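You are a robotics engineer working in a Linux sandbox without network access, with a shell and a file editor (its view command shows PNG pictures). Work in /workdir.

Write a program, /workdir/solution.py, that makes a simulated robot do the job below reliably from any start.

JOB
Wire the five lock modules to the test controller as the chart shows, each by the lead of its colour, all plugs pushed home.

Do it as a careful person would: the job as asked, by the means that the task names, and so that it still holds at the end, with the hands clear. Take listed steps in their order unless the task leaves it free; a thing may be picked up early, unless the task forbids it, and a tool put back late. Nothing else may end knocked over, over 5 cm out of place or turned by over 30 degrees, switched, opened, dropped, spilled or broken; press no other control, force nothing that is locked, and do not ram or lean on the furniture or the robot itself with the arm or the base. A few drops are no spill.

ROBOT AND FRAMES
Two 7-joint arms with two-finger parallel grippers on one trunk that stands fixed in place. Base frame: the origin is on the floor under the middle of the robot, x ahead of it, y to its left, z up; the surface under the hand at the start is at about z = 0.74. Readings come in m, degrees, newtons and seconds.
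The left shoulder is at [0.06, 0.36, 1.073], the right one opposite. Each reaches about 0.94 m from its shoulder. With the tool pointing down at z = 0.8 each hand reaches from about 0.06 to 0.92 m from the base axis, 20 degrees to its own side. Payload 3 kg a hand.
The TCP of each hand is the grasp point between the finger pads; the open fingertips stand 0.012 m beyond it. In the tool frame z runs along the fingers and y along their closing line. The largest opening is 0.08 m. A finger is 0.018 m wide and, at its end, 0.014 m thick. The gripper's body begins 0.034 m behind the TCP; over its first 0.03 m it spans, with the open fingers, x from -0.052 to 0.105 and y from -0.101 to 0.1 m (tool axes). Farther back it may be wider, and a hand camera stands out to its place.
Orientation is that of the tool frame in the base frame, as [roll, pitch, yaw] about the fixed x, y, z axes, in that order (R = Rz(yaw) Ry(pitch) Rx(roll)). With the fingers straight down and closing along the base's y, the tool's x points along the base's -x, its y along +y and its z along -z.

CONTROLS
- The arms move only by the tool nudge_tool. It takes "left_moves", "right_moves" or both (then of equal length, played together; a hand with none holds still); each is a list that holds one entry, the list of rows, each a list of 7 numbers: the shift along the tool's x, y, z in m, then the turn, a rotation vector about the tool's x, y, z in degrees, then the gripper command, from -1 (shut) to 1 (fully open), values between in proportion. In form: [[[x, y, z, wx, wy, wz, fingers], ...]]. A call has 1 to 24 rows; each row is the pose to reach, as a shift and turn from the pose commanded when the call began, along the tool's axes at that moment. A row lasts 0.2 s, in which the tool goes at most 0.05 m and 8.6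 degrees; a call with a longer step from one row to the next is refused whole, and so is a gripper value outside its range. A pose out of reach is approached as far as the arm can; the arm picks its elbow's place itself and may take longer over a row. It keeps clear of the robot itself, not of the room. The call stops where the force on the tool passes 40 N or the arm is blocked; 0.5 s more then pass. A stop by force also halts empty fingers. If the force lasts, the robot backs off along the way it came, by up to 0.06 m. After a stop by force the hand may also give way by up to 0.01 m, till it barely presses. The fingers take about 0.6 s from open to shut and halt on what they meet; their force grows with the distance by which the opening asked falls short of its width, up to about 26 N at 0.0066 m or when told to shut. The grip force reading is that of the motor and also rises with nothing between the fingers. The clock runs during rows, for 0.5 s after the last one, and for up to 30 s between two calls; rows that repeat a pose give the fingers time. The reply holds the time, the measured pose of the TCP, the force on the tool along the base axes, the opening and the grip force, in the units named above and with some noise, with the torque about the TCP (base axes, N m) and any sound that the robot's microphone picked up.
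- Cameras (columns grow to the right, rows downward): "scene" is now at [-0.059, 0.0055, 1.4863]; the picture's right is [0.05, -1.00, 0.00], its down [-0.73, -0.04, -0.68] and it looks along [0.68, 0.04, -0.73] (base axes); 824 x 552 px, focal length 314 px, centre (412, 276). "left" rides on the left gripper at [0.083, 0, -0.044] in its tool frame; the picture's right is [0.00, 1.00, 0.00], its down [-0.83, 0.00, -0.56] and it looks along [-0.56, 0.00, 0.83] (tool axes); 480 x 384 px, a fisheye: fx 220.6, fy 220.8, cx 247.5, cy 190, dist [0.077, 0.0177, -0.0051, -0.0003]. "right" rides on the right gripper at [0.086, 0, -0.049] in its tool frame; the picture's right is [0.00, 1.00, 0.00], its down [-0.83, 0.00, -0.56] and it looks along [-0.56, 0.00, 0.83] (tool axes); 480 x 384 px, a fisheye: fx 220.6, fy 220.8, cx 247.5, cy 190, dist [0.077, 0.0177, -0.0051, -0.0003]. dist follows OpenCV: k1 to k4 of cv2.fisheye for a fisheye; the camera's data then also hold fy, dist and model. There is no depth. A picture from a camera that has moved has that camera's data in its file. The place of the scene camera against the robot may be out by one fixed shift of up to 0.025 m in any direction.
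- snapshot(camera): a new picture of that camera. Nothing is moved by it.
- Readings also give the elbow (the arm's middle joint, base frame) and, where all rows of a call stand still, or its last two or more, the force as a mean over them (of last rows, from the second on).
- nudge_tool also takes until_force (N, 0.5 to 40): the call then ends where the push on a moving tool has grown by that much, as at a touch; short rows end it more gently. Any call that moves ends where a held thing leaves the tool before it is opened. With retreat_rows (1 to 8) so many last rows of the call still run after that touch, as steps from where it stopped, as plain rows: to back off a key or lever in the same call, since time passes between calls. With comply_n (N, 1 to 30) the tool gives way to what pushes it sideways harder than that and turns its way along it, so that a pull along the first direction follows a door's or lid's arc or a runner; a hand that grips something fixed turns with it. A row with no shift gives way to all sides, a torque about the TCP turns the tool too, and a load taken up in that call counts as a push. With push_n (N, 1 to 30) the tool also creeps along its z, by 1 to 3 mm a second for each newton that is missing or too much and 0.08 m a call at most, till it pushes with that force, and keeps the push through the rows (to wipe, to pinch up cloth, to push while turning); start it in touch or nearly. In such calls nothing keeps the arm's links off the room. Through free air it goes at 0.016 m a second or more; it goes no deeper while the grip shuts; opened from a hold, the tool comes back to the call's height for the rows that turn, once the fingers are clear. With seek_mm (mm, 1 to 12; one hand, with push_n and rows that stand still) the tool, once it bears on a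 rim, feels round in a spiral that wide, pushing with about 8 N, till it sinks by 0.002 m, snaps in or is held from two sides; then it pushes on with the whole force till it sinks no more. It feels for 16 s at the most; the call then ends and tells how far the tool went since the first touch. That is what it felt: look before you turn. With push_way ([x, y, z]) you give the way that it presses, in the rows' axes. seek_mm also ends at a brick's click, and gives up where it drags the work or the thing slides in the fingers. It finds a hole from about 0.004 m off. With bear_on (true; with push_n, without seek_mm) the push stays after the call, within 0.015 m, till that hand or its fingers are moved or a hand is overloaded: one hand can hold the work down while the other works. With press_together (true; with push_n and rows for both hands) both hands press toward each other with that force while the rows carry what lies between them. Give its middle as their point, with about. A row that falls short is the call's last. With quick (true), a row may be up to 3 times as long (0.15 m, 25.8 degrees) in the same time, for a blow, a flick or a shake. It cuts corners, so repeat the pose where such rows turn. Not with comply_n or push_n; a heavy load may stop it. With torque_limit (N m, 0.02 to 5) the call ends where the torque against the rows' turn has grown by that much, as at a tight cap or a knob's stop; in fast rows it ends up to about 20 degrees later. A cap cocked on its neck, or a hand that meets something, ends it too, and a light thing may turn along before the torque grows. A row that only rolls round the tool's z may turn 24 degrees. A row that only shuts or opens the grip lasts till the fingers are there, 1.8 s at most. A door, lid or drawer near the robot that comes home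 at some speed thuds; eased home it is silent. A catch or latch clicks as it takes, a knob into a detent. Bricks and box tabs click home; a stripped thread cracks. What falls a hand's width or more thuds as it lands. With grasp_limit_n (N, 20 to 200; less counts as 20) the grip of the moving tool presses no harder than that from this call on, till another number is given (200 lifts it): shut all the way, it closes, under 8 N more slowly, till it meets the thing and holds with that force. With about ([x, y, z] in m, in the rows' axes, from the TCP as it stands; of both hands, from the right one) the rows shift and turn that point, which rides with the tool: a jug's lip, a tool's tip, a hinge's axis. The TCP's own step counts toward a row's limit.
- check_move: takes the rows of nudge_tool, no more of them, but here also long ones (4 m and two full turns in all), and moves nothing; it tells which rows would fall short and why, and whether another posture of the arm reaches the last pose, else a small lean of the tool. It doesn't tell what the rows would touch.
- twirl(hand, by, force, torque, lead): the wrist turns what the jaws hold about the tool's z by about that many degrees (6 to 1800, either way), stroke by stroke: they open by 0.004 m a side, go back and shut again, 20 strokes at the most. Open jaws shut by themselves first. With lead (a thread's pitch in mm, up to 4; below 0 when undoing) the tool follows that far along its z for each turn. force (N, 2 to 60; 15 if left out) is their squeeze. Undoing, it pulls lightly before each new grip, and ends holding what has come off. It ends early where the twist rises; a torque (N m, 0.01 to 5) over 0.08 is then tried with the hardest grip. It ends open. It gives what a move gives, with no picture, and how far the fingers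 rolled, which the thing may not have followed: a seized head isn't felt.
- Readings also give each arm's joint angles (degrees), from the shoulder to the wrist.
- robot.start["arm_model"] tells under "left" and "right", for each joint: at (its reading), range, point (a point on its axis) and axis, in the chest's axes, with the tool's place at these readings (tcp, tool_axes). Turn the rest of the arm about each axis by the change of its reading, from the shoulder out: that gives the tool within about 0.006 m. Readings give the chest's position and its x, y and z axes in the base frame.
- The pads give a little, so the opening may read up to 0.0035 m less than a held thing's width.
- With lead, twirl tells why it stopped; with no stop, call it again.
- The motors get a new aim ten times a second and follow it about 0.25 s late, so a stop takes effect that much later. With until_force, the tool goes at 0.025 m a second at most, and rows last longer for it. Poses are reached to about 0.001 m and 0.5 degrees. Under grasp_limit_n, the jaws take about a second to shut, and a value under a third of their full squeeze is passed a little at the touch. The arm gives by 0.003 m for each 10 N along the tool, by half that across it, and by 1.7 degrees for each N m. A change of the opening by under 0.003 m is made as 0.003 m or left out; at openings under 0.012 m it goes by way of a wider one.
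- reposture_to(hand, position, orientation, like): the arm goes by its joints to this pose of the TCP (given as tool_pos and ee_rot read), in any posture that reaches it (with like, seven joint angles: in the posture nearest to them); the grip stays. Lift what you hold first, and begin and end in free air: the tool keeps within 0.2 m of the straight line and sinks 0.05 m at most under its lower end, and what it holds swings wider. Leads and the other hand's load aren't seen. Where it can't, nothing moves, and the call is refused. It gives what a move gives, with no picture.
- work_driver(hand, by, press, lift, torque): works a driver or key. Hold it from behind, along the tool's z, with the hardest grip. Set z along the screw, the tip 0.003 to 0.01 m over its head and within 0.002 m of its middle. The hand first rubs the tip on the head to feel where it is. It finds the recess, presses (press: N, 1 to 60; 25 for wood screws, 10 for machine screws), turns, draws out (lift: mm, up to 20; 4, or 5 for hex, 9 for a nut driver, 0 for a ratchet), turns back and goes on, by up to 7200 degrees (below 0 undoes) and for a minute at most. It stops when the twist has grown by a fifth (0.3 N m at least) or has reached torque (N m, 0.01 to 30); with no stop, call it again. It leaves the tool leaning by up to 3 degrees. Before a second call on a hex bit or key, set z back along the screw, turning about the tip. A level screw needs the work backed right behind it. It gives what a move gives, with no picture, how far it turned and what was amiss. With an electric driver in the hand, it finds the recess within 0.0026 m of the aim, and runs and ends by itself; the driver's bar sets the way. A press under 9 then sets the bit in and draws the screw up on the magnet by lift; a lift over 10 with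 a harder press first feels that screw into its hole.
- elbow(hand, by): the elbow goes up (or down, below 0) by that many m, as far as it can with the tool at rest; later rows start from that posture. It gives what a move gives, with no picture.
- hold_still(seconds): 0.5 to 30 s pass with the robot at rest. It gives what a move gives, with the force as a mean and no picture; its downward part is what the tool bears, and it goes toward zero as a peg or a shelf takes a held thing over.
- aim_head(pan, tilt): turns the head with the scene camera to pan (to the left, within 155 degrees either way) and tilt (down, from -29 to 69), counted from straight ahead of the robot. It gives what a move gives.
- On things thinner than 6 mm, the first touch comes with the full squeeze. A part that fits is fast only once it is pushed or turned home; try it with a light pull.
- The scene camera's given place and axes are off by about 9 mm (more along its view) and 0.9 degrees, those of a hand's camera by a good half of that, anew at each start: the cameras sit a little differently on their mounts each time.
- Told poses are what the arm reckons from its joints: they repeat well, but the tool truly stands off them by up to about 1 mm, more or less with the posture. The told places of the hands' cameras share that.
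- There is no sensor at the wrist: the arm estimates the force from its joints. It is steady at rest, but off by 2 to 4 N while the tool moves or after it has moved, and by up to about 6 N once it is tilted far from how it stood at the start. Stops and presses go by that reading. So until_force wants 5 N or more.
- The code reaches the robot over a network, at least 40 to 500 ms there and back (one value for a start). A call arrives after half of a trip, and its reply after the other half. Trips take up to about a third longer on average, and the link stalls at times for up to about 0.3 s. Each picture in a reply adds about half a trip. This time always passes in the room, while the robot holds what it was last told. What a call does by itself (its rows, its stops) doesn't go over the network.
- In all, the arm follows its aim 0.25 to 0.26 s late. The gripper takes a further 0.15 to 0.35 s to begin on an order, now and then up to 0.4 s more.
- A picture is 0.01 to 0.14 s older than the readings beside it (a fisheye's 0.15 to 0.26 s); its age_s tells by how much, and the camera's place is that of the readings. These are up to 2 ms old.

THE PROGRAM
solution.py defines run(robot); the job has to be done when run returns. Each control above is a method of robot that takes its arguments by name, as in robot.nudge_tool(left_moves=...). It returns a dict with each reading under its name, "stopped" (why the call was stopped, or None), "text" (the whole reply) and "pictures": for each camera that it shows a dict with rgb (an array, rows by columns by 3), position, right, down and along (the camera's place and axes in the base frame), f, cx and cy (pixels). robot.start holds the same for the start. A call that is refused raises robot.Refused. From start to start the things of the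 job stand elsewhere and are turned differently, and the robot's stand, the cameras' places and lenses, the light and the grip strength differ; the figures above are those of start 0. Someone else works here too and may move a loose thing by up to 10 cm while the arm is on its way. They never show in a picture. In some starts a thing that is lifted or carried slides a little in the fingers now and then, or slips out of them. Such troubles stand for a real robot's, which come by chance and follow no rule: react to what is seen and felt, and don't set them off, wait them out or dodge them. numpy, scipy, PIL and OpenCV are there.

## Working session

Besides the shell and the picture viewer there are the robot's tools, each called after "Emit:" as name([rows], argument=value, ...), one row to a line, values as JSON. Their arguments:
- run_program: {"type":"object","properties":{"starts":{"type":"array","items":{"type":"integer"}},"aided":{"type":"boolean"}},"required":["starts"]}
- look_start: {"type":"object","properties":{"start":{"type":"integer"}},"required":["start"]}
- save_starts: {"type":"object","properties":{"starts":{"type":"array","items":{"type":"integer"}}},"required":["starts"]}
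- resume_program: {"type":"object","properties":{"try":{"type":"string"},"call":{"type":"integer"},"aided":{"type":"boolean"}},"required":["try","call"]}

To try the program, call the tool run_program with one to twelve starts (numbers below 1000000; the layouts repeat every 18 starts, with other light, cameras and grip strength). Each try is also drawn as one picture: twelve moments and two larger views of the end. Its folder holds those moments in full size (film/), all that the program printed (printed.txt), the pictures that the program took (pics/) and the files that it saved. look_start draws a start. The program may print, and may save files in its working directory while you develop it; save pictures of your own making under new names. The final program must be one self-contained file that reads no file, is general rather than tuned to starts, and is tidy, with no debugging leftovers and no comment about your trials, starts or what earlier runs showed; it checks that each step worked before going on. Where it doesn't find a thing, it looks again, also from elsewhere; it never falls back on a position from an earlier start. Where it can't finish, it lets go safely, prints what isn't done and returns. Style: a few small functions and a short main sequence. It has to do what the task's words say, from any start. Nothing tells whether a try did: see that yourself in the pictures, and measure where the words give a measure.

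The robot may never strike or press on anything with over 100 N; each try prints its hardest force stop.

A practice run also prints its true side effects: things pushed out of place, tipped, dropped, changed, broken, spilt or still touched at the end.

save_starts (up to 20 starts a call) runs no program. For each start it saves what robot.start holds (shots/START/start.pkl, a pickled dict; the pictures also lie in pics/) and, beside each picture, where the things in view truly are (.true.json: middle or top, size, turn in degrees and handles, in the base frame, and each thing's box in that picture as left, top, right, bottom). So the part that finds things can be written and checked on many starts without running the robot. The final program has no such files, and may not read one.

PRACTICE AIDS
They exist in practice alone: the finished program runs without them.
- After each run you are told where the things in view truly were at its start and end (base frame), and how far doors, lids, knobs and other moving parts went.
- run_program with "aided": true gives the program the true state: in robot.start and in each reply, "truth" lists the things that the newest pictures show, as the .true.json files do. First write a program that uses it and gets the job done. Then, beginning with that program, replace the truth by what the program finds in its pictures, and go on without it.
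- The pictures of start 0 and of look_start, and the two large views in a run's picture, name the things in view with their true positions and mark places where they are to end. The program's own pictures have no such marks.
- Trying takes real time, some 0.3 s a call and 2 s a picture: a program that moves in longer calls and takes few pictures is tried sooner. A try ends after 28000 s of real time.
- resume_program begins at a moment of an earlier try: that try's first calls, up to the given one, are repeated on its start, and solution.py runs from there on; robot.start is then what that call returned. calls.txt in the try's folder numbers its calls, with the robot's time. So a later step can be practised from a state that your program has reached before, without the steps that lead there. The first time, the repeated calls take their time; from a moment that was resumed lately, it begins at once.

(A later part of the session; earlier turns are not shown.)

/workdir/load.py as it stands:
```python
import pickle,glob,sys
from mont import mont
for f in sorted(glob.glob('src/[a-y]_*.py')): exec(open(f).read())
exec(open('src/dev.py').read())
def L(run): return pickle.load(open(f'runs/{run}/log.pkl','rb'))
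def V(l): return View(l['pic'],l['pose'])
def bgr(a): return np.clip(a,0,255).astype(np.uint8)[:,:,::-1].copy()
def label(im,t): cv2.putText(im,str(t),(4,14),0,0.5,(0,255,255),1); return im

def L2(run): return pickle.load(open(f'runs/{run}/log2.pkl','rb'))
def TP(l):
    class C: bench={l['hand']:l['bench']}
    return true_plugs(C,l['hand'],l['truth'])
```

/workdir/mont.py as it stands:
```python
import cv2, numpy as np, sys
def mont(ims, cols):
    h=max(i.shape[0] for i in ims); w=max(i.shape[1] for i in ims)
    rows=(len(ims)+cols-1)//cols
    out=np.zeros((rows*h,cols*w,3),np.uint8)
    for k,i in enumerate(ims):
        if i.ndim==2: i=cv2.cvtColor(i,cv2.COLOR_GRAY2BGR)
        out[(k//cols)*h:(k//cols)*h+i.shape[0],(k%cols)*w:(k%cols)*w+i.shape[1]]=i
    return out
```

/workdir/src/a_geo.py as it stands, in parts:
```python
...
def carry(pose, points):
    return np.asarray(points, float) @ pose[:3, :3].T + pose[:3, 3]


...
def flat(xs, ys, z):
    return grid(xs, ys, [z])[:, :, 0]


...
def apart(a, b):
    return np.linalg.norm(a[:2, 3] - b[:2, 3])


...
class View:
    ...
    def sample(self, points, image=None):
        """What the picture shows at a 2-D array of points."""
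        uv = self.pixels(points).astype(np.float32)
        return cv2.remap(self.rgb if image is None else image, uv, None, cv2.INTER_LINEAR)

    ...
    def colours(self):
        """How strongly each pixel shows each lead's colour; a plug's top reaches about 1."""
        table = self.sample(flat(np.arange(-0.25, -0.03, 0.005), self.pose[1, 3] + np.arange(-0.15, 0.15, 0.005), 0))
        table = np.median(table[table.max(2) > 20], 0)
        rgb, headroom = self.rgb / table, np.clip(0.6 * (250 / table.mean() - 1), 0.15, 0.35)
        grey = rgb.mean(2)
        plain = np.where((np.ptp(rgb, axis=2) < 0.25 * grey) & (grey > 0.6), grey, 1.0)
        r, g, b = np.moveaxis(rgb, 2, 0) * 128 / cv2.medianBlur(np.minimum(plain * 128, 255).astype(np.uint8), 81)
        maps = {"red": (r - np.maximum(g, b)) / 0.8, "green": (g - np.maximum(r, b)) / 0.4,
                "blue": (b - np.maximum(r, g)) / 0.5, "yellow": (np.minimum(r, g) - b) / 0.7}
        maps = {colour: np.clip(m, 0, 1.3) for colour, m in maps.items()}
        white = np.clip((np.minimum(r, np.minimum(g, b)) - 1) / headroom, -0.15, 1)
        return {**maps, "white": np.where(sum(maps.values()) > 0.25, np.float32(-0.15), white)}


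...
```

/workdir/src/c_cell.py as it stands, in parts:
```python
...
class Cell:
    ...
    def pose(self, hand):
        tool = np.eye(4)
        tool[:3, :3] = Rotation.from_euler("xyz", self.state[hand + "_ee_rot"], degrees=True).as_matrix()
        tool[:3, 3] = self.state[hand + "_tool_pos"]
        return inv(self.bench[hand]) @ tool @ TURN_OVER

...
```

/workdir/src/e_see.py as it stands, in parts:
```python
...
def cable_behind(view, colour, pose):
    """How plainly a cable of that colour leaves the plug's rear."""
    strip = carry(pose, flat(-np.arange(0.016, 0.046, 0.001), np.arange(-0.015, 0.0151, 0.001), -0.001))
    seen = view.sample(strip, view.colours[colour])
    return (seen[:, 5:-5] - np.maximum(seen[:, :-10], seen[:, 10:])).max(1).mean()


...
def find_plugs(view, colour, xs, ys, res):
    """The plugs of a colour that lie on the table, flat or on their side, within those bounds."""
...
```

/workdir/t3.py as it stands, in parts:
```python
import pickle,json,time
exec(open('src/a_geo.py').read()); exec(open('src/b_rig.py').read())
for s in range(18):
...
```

View /workdir/v/a.png

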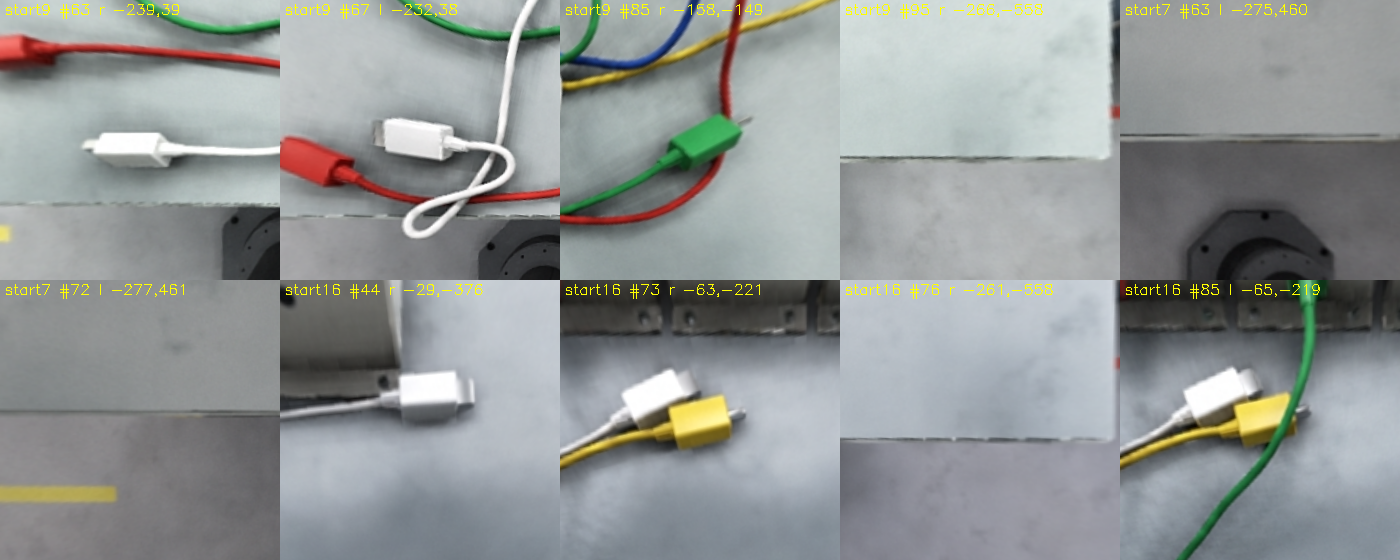

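```bash
cd /workdir && cat > t19.py <<'E'
exec(open('load.py').read())
g=L('013_start7'); ims=[]
for k in (11,14):
    v=V(g[k]); pts=flat(np.arange(0.0,-0.28,-0.001),np.arange(0.02,-0.5,-0.001),0.0115)
    a=bgr(v.sample(pts)); w=v.sample(pts,v.colours['white']); b=cv2.cvtColor(np.clip((w+0.15)*220,0,255).astype(np.uint8),cv2.COLOR_GRAY2BGR)
    ims+= [a,b]
    t=[q for c,q in TP(g[k]) if c=='white']; 
    for q in t:
        if q[1,3]<0:
            top=carry(q,flat([-0.005,0,0.005],[-0.003,0.003],0.006)); print(q[:3,3], v.sample(top).mean((0,1)), v.sample(top+(0.03,0,0)).mean((0,1)), v.sample(top,v.colours['white']).mean())
    print([(np.round(p.pose[:2,3],3),p.score) for p in find_plugs(v,'white',(-0.31,0.04),(-0.57,0.02),0.0015)])
cv2.imwrite('v/a.png',mont(ims,2))
E
python3 t19.py; cat t14.py
```

```text
[-0.09381958 -0.36686391  0.0060122 ] [254.72737 240.2334  204.45312] [241.79866 189.25945 162.27718] 0.42767963
[]
[-0.09381958 -0.36686391  0.0060122 ] [254.71436 253.57503 218.99577] [254.01123 205.39583 176.96257] 0.09563056
[(array([-0.259, -0.284]), np.float32(0.7036343))]
exec(open('load.py').read().replace("exec(open(f).read())","exec(open(f).read().replace('(0.7 if colour == \"white\" else 0.55)','0.3'))"))
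for run in sys.argv[1:]:
    g=L(run); T=[];F=[]; lv=[]
    ks=[k for k,l in enumerate(g) if l['tag']=='survey']
    for k in ks[:2]+ks[6:8]+ks[-8:-6]:
        l=g[k]; v=V(l); ys=(-0.06,0.55) if l['hand']=='left' else (-0.57,0.02)
        tp=[p for c,p in TP(l) if c=='white' and p[2,3]<0.02 and ys[0]+0.02<p[1,3]<ys[1]-0.02]
        f=find_plugs(v,'white',(-0.31,0.04),ys,0.0015)
        T+=[max([p.score for p in f if apart(p.pose,t)<0.01],default=0) for t in tp]
        F+=[max([(round(float(p.score),2),k,*np.round(p.pose[:2,3]*1000).astype(int).tolist()) for p in f if all(apart(p.pose,t)>0.02 for t in tp)],default=(0,))]
        table=v.sample(flat(np.arange(-0.25,-0.03,0.005),v.pose[1,3]+np.arange(-0.15,0.15,0.005),0)); lv.append(int(np.median(table)))
    print(run,lv[:2],np.round(T,2),sorted(F)[-2:])
```

View /workdir/v/a.png

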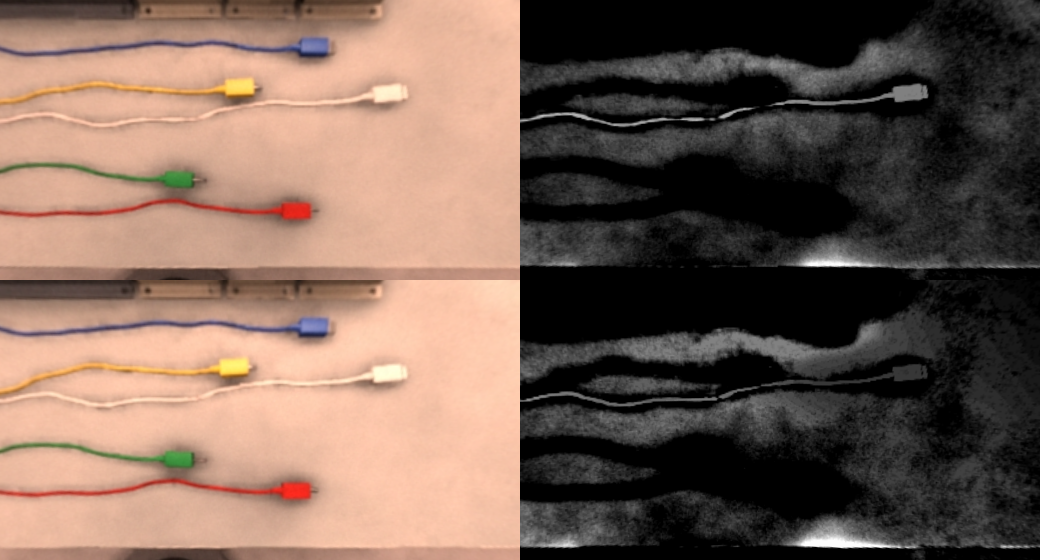

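```bash
cd /workdir && cp -r src src_013 && python3 - <<'E'
s=open('src/a_geo.py').read()
old=s[s.index('        rgb, headroom = self.rgb / table'):s.index('        return {**maps, "white"')]
new='''        rgb, headroom = self.rgb / table, np.clip(0.6 * (250 / table.min() - 1), 0.15, 0.3)
        grey = rgb.mean(2)
        plain = np.where((np.ptp(rgb, axis=2) < 0.25 * grey) & (grey > 0.6), grey, 1.0)
        rgb = rgb * 128 / cv2.medianBlur(np.minimum(plain * 128, 255).astype(np.uint8), 81)[..., None]
        r, g, b = np.moveaxis(rgb, 2, 0)
        maps = {"red": (r - np.maximum(g, b)) / 0.8, "green": (g - np.maximum(r, b)) / 0.4,
                "blue": (b - np.maximum(r, g)) / 0.5, "yellow": (np.minimum(r, g) - b) / 0.7}
        maps = {colour: np.clip(m, 0, 1.3) for colour, m in maps.items()}
        unclipped = np.where(self.rgb > 245, rgb.max(2, keepdims=True), rgb)
        white = np.clip((unclipped.min(2) - 1) / headroom, -0.15, 1)
'''
open('src/a_geo.py','w').write(s.replace(old,new))
E
cat > t14.py <<'E'
exec(open('load.py').read().replace("exec(open(f).read())","exec(open(f).read().replace('(0.65 if colour == \"white\" else 0.55)','0.4'))"))
col=sys.argv[1]
for run in sys.argv[2:]:
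    g=L(run); T=[];F=[]; lv=[]
    ks=[k for k,l in enumerate(g) if l['tag']=='survey']
    for k in ks[:2]+ks[6:8]+ks[12:14]+ks[-8:-6]:
        l=g[k]; v=V(l); ys=(-0.06,0.53) if l['hand']=='left' else (-0.53,0.02)
        tp=[p for c,p in TP(l) if c==col and p[2,3]<0.02 and ys[0]+0.02<p[1,3]<ys[1]-0.02]
        f=find_plugs(v,col,(-0.285,0.04),ys,0.0015)
        T+=[max([(round(float(p.score),2),round(float(cable_behind(v,col,p.pose)),2)) for p in f if apart(p.pose,t)<0.01],default=(0,k)) for t in tp]
        F+=[(round(float(p.score),2),round(float(cable_behind(v,col,p.pose)),2),k,*np.round(p.pose[:2,3]*1000).astype(int).tolist()) for p in f if all(apart(p.pose,t)>0.02 for t in tp)]
    print(run,sorted(T)[:3],min(T,key=lambda t:t[1]),'F',sorted(F)[-3:])
E
python3 t14.py white $(cd runs; ls -d 013* 009* 010*)
```

```text
009_start0 [(1.13, 1.14), (1.14, 1.13), (1.17, 1.15)] (1.14, 1.13) F [(0.68, 0.98, 22, -19, 35), (0.69, 0.36, 11, -261, -320), (0.71, 0.46, 52, -261, -325)]
009_start14 [(1.01, 1.14), (1.03, 1.1), (1.08, 1.07)] (1.13, 0.88) F [(0.49, 0.7, 57, -30, 237), (0.5, 0.37, 34, -103, -371), (0.54, 0.54, 34, -261, -310)]
009_start16 [(1.0, 0.75), (1.01, 0.74), (1.02, 0.62)] (1.13, 0.39) F [(0.41, 0.02, 31, -253, -52), (0.42, 0.12, 71, -259, -46)]
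009_start4 [(1.0, 1.13), (1.03, 1.13), (1.13, 1.07)] (1.18, 1.07) F [(0.6, 0.79, 36, -19, 36), (0.6, 0.8, 75, -19, 35), (0.66, 0.17, 76, -259, -58)]
009_start5 [(1.04, 1.12), (1.05, 1.04), (1.05, 1.1)] (1.1, 0.96) F [(0.76, 0.13, 11, -259, -301), (0.78, 0.35, 11, -261, 5), (0.81, 0.15, 11, -259, -280)]
009_start9 [(0, 33), (0.7, 0.02), (1.02, 0.02)] (0.7, 0.02) F [(0.52, 0.76, 79, -66, -115), (0.54, 0.24, 78, -136, -46), (0.78, 0.58, 78, -117, -54)]Traceback (most recent call last):
  File "/workdir/t14.py", line 4, in <module>
    g=L(run); T=[];F=[]; lv=[]
  File "<string>", line 5, in L
FileNotFoundError: [Errno 2] No such file or directory: 'runs/010_start9/log.pkl'
```

```bash
cd /workdir && python3 t14.py white $(cd runs; ls -d 013*); python3 t14.py yellow 013_start7 013_start16 013_start9 013_start4;  python3 t14.py green 013_start7 013_start16 013_start9 013_start4
```

```text
013_start1 [(1.04, 1.06), (1.09, 1.03), (1.12, 1.06)] (1.18, 1.01) F [(0.58, 0.72, 84, -19, 255), (0.59, 0.05, 21, -19, 32), (0.63, 0.06, 32, -19, 33)]
013_start14 [(1.05, 1.07), (1.1, 0.94), (1.11, 0.66)] (1.11, 0.66) F [(0.45, 0.49, 83, -264, 11), (0.47, 0.63, 84, -261, -73), (0.49, 0.45, 84, -261, -38)]
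013_start16 [(0.96, 0.7), (0.99, 0.76), (1.05, 0.72)] (1.22, 0.08) F [(0.56, 0.33, 83, -256, -46), (0.57, 0.22, 83, -258, -28), (0.58, 0.56, 83, -19, 257)]
013_start2 [(1.01, 0.95), (1.02, 1.09), (1.06, 0.35)] (1.06, 0.35) F [(0.58, 0.43, 55, -259, -269), (0.59, 0.17, 23, -259, 5), (0.6, 1.14, 54, -19, 251)]
013_start3 [(1.08, 1.13), (1.09, 1.13), (1.13, 1.11)] (1.14, 1.08) F [(0.57, 0.21, 83, -19, 257), (0.61, 0.19, 33, -19, 32), (0.63, 0.94, 83, -19, 32)]
013_start4 [(1.02, 1.1), (1.14, 1.05), (1.14, 1.09)] (1.14, 1.05) F [(0.56, 0.64, 32, -19, 29), (0.61, 0.41, 33, -259, -19), (0.63, 0.36, 33, -258, 5)]
013_start6 [(1.09, 1.08), (1.1, 1.09), (1.11, 1.14)] (1.09, 1.08) F [(0.62, 1.06, 22, -19, 27), (0.63, 0.15, 22, -258, 24), (0.65, 0.9, 84, -259, 116)]
013_start7 [(0.96, 0.67), (0.96, 0.67), (0.98, 0.76)] (0.96, 0.67) F [(0.47, 0.31, 11, -259, -287), (0.48, 1.14, 73, -19, 30), (0.5, 0.42, 32, -259, -289)]
013_start9 [(0, 91), (1.1, 0.92), (1.12, 1.01)] (1.1, 0.92) F [(0.55, 0.47, 91, -19, 30), (0.62, 1.1, 21, -19, 33), (0.65, 1.09, 32, -19, 32)]
013_start7 [(0.62, 0.55), (0.65, 0.54), (0.72, 0.62)] (0.65, 0.54) F [(0.62, 0.35, 21, -19, -15), (0.67, 0.39, 31, -19, -13), (0.7, 0.34, 73, -19, -12)]
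013_start16 [(0.67, 0.57), (0.73, 0.66), (0.82, 0.5)] (0.82, 0.5) F [(0.64, 0.31, 84, -19, 14), (0.73, 0.22, 20, -279, 470), (0.74, 0.22, 20, -279, 516)]
013_start9 [(0.76, 0.68), (0.81, 0.75), (0.87, 0.76)] (0.76, 0.68) F [(0.55, 0.31, 92, -40, 7), (0.62, 0.09, 91, -19, -15), (0.69, 0.53, 92, -19, -331)]
013_start4 [(0.79, 0.64), (0.84, 0.6), (0.84, 0.62)] (0.84, 0.6) F [(0.68, 0.12, 32, -274, 516), (0.68, 0.14, 21, -273, 416), (0.68, 0.14, 21, -273, 516)]
013_start7 [(0.84, 0.62), (0.86, 0.68), (0.88, 0.59)] (0.88, 0.59) F [(0.6, 0.52, 22, -19, -73), (0.6, 0.82, 74, -19, -245), (0.64, 0.42, 32, -19, -73)]
013_start16 [(0.82, 0.59), (0.84, 0.73), (0.85, 0.6)] (0.82, 0.59) F [(0.56, 0.75, 84, -19, -244), (0.62, 0.68, 32, -19, -73), (0.63, 0.61, 84, -19, -73)]
013_start9 [(0.91, 0.49), (0.92, 0.67), (0.97, 0.71)] (0.91, 0.49) F [(0.61, 0.16, 33, -19, -70), (0.62, 0.16, 22, -19, -70), (0.67, 0.4, 92, -19, -70)]
013_start4 [(0.73, 0.65), (0.81, 0.67), (0.81, 0.69)] (0.88, 0.37) F [(0.41, 0.47, 21, -174, 354), (0.43, 0.75, 83, -184, 122), (0.46, 0.12, 83, -153, 128)]
```

```bash
cd /workdir && python3 t9.py W_C=0 IN=-0.0006
```

```text
83 fit [ 0.33 -0.04  0.11 -0.3   0.51] [1.25 0.89 0.84 2.14 0.13] [1.36 1.   0.93 2.1  0.17] 0.2162774362564088 0.020787178751934005
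prior [ 0.36 -0.04  0.22  0.  ] [1.26 0.89 1.61 3.23] [1.41 1.01 1.89 2.6 ] 15
```

View /workdir/v/a.png

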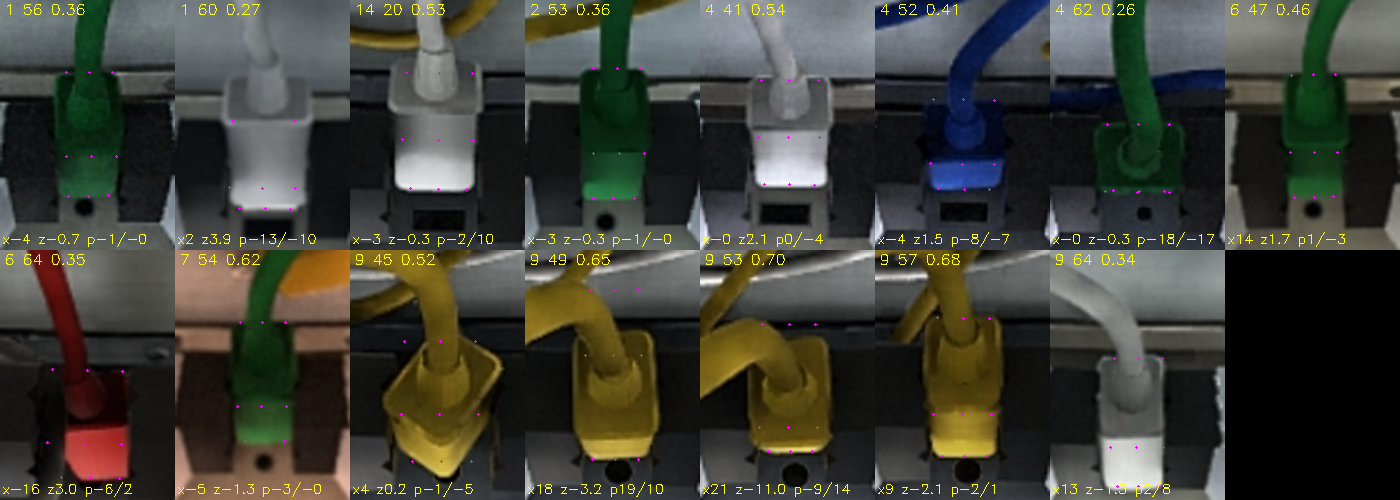

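```bash
cd /workdir && python3 - <<'E'
import glob,re,numpy as np
D={}
for f in sorted(glob.glob('runs/013_*/log.txt')):
    last=None
    for l in open(f):
        if ']' not in l: continue
        w=l[l.index(']')+1:].split()
        if w and w[0]=='close':
            m=re.search(r'\((\S+) (\S+) (\S+) h(\S+) p(\S+)\)',l); last=m and (w[2],[float(x) for x in m.groups()],l.strip())
            if last and abs(last[1][3])<15 and abs(last[1][2])<1: D.setdefault({'FINGER':'w','J2':'w','KEYPAD':'b','J4':'b','J1':'r','MOTOR':'r','J5':'g','DOOR':'g'}.get(w[2],'y'),[]).append(last[1])
        if w and w[0]=='width' and float(w[1])<0.006: print(f[5:16],last[2] if last else None)
for c,v in D.items(): v=np.array(v); print(c,len(v),np.round(v.mean(0),1),np.round(v.std(0),1),np.abs(v[:,:2]).max(0))
E
grep -B6 -A3 "width 0.000\|width 0$\|width [0-9.]*e-" runs/013_start2/log.txt | cut -c1-220
```

```text
013_start16 [ 84.2] close #19 J2 1.06 (0.1 -3.2 2.1 h-0 p-0)
013_start16 [274.5] close #44 J2 1.19 (0.5 -3.2 2.1 h1 p-0)
013_start16 [586.7] close #85 POWER 0.89 (0.3 1.5 2.7 h179 p-0)
013_start2/ [160.1] close #31 KEYPAD 1.11 (0.8 2.3 1.8 h3 p-0)
013_start9/ [516.6] close #67 FINGER 1.25 (-1.8 1.3 -1.3 h-179 p-0)
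y 17 [ 0.2  0.4  0.1 -0.1 -0.4] [1.  1.1 0.5 0.5 1.4] [1.8 2.1]
w 27 [ 0.7  0.1  0.2  0.3 -0.4] [1.3 1.  0.4 0.9 0.8] [4.9 2. ]
g 15 [ 0.1 -0.1  0.3  0.3  0.1] [1.1 1.3 0.4 0.6 0.2] [2.4 2.7]
b 29 [ 0.8  0.1  0.  -0.1 -0.4] [0.9 1.4 0.5 1.  1.2] [2.5 4.3]
r 17 [ 0.1 -0.1  0.1 -0.1 -0.1] [0.8 1.2 0.5 0.7 0.2] [1.7 3.2]
[152.8] SHORT ('left', '[9.1,-0.7,-1.]', '[-0.,0.8,-0.2]', [58.0, 39.1, -28.3, 106.1, 20.3, 30.0, 19.6])
[154.9] survey #29  FINGER:-118,99,50/1.0 MOTOR:-227,-240,-59/1.1 KEYPAD:-49,225,88/1.0 J4:-56,-299,-89/0.9 DOOR:-155,-149,-59/1.0 POWER:-67,-218,-70/1.1 in 4 min 0.91
[154.9]   opts FINGER:1.4 KEYPAD:1.5r J4:1.5r POWER:2.8r MOTOR:2.9 DOOR:4.8
[160.1] close #31 KEYPAD 1.11 (0.8 2.3 1.8 h3 p-0)
[160.1] grip KEYPAD left (-90, 0) t12 1.05 False
[164.0] down [0.0403,0.5021,0.6761]
[165.2] width 0
[170.7] survey #32  FINGER:-118,99,50/1.1 MOTOR:-229,-242,-60/1.0 KEYPAD:-49,231,85/0.8 J4:-56,-291,-91/0.9 DOOR:-155,-149,-57/0.8 POWER:-67,-216,-68/1.0 in 4 min 0.89
[170.7]   opts FINGER:1.4 J4:2.0r KEYPAD:2.2r POWER:2.7r MOTOR:2.9 DOOR:4.8
[176.5] close #34 FINGER 1.24 (-1.0 1.1 -0.2 h179 p-0)
```

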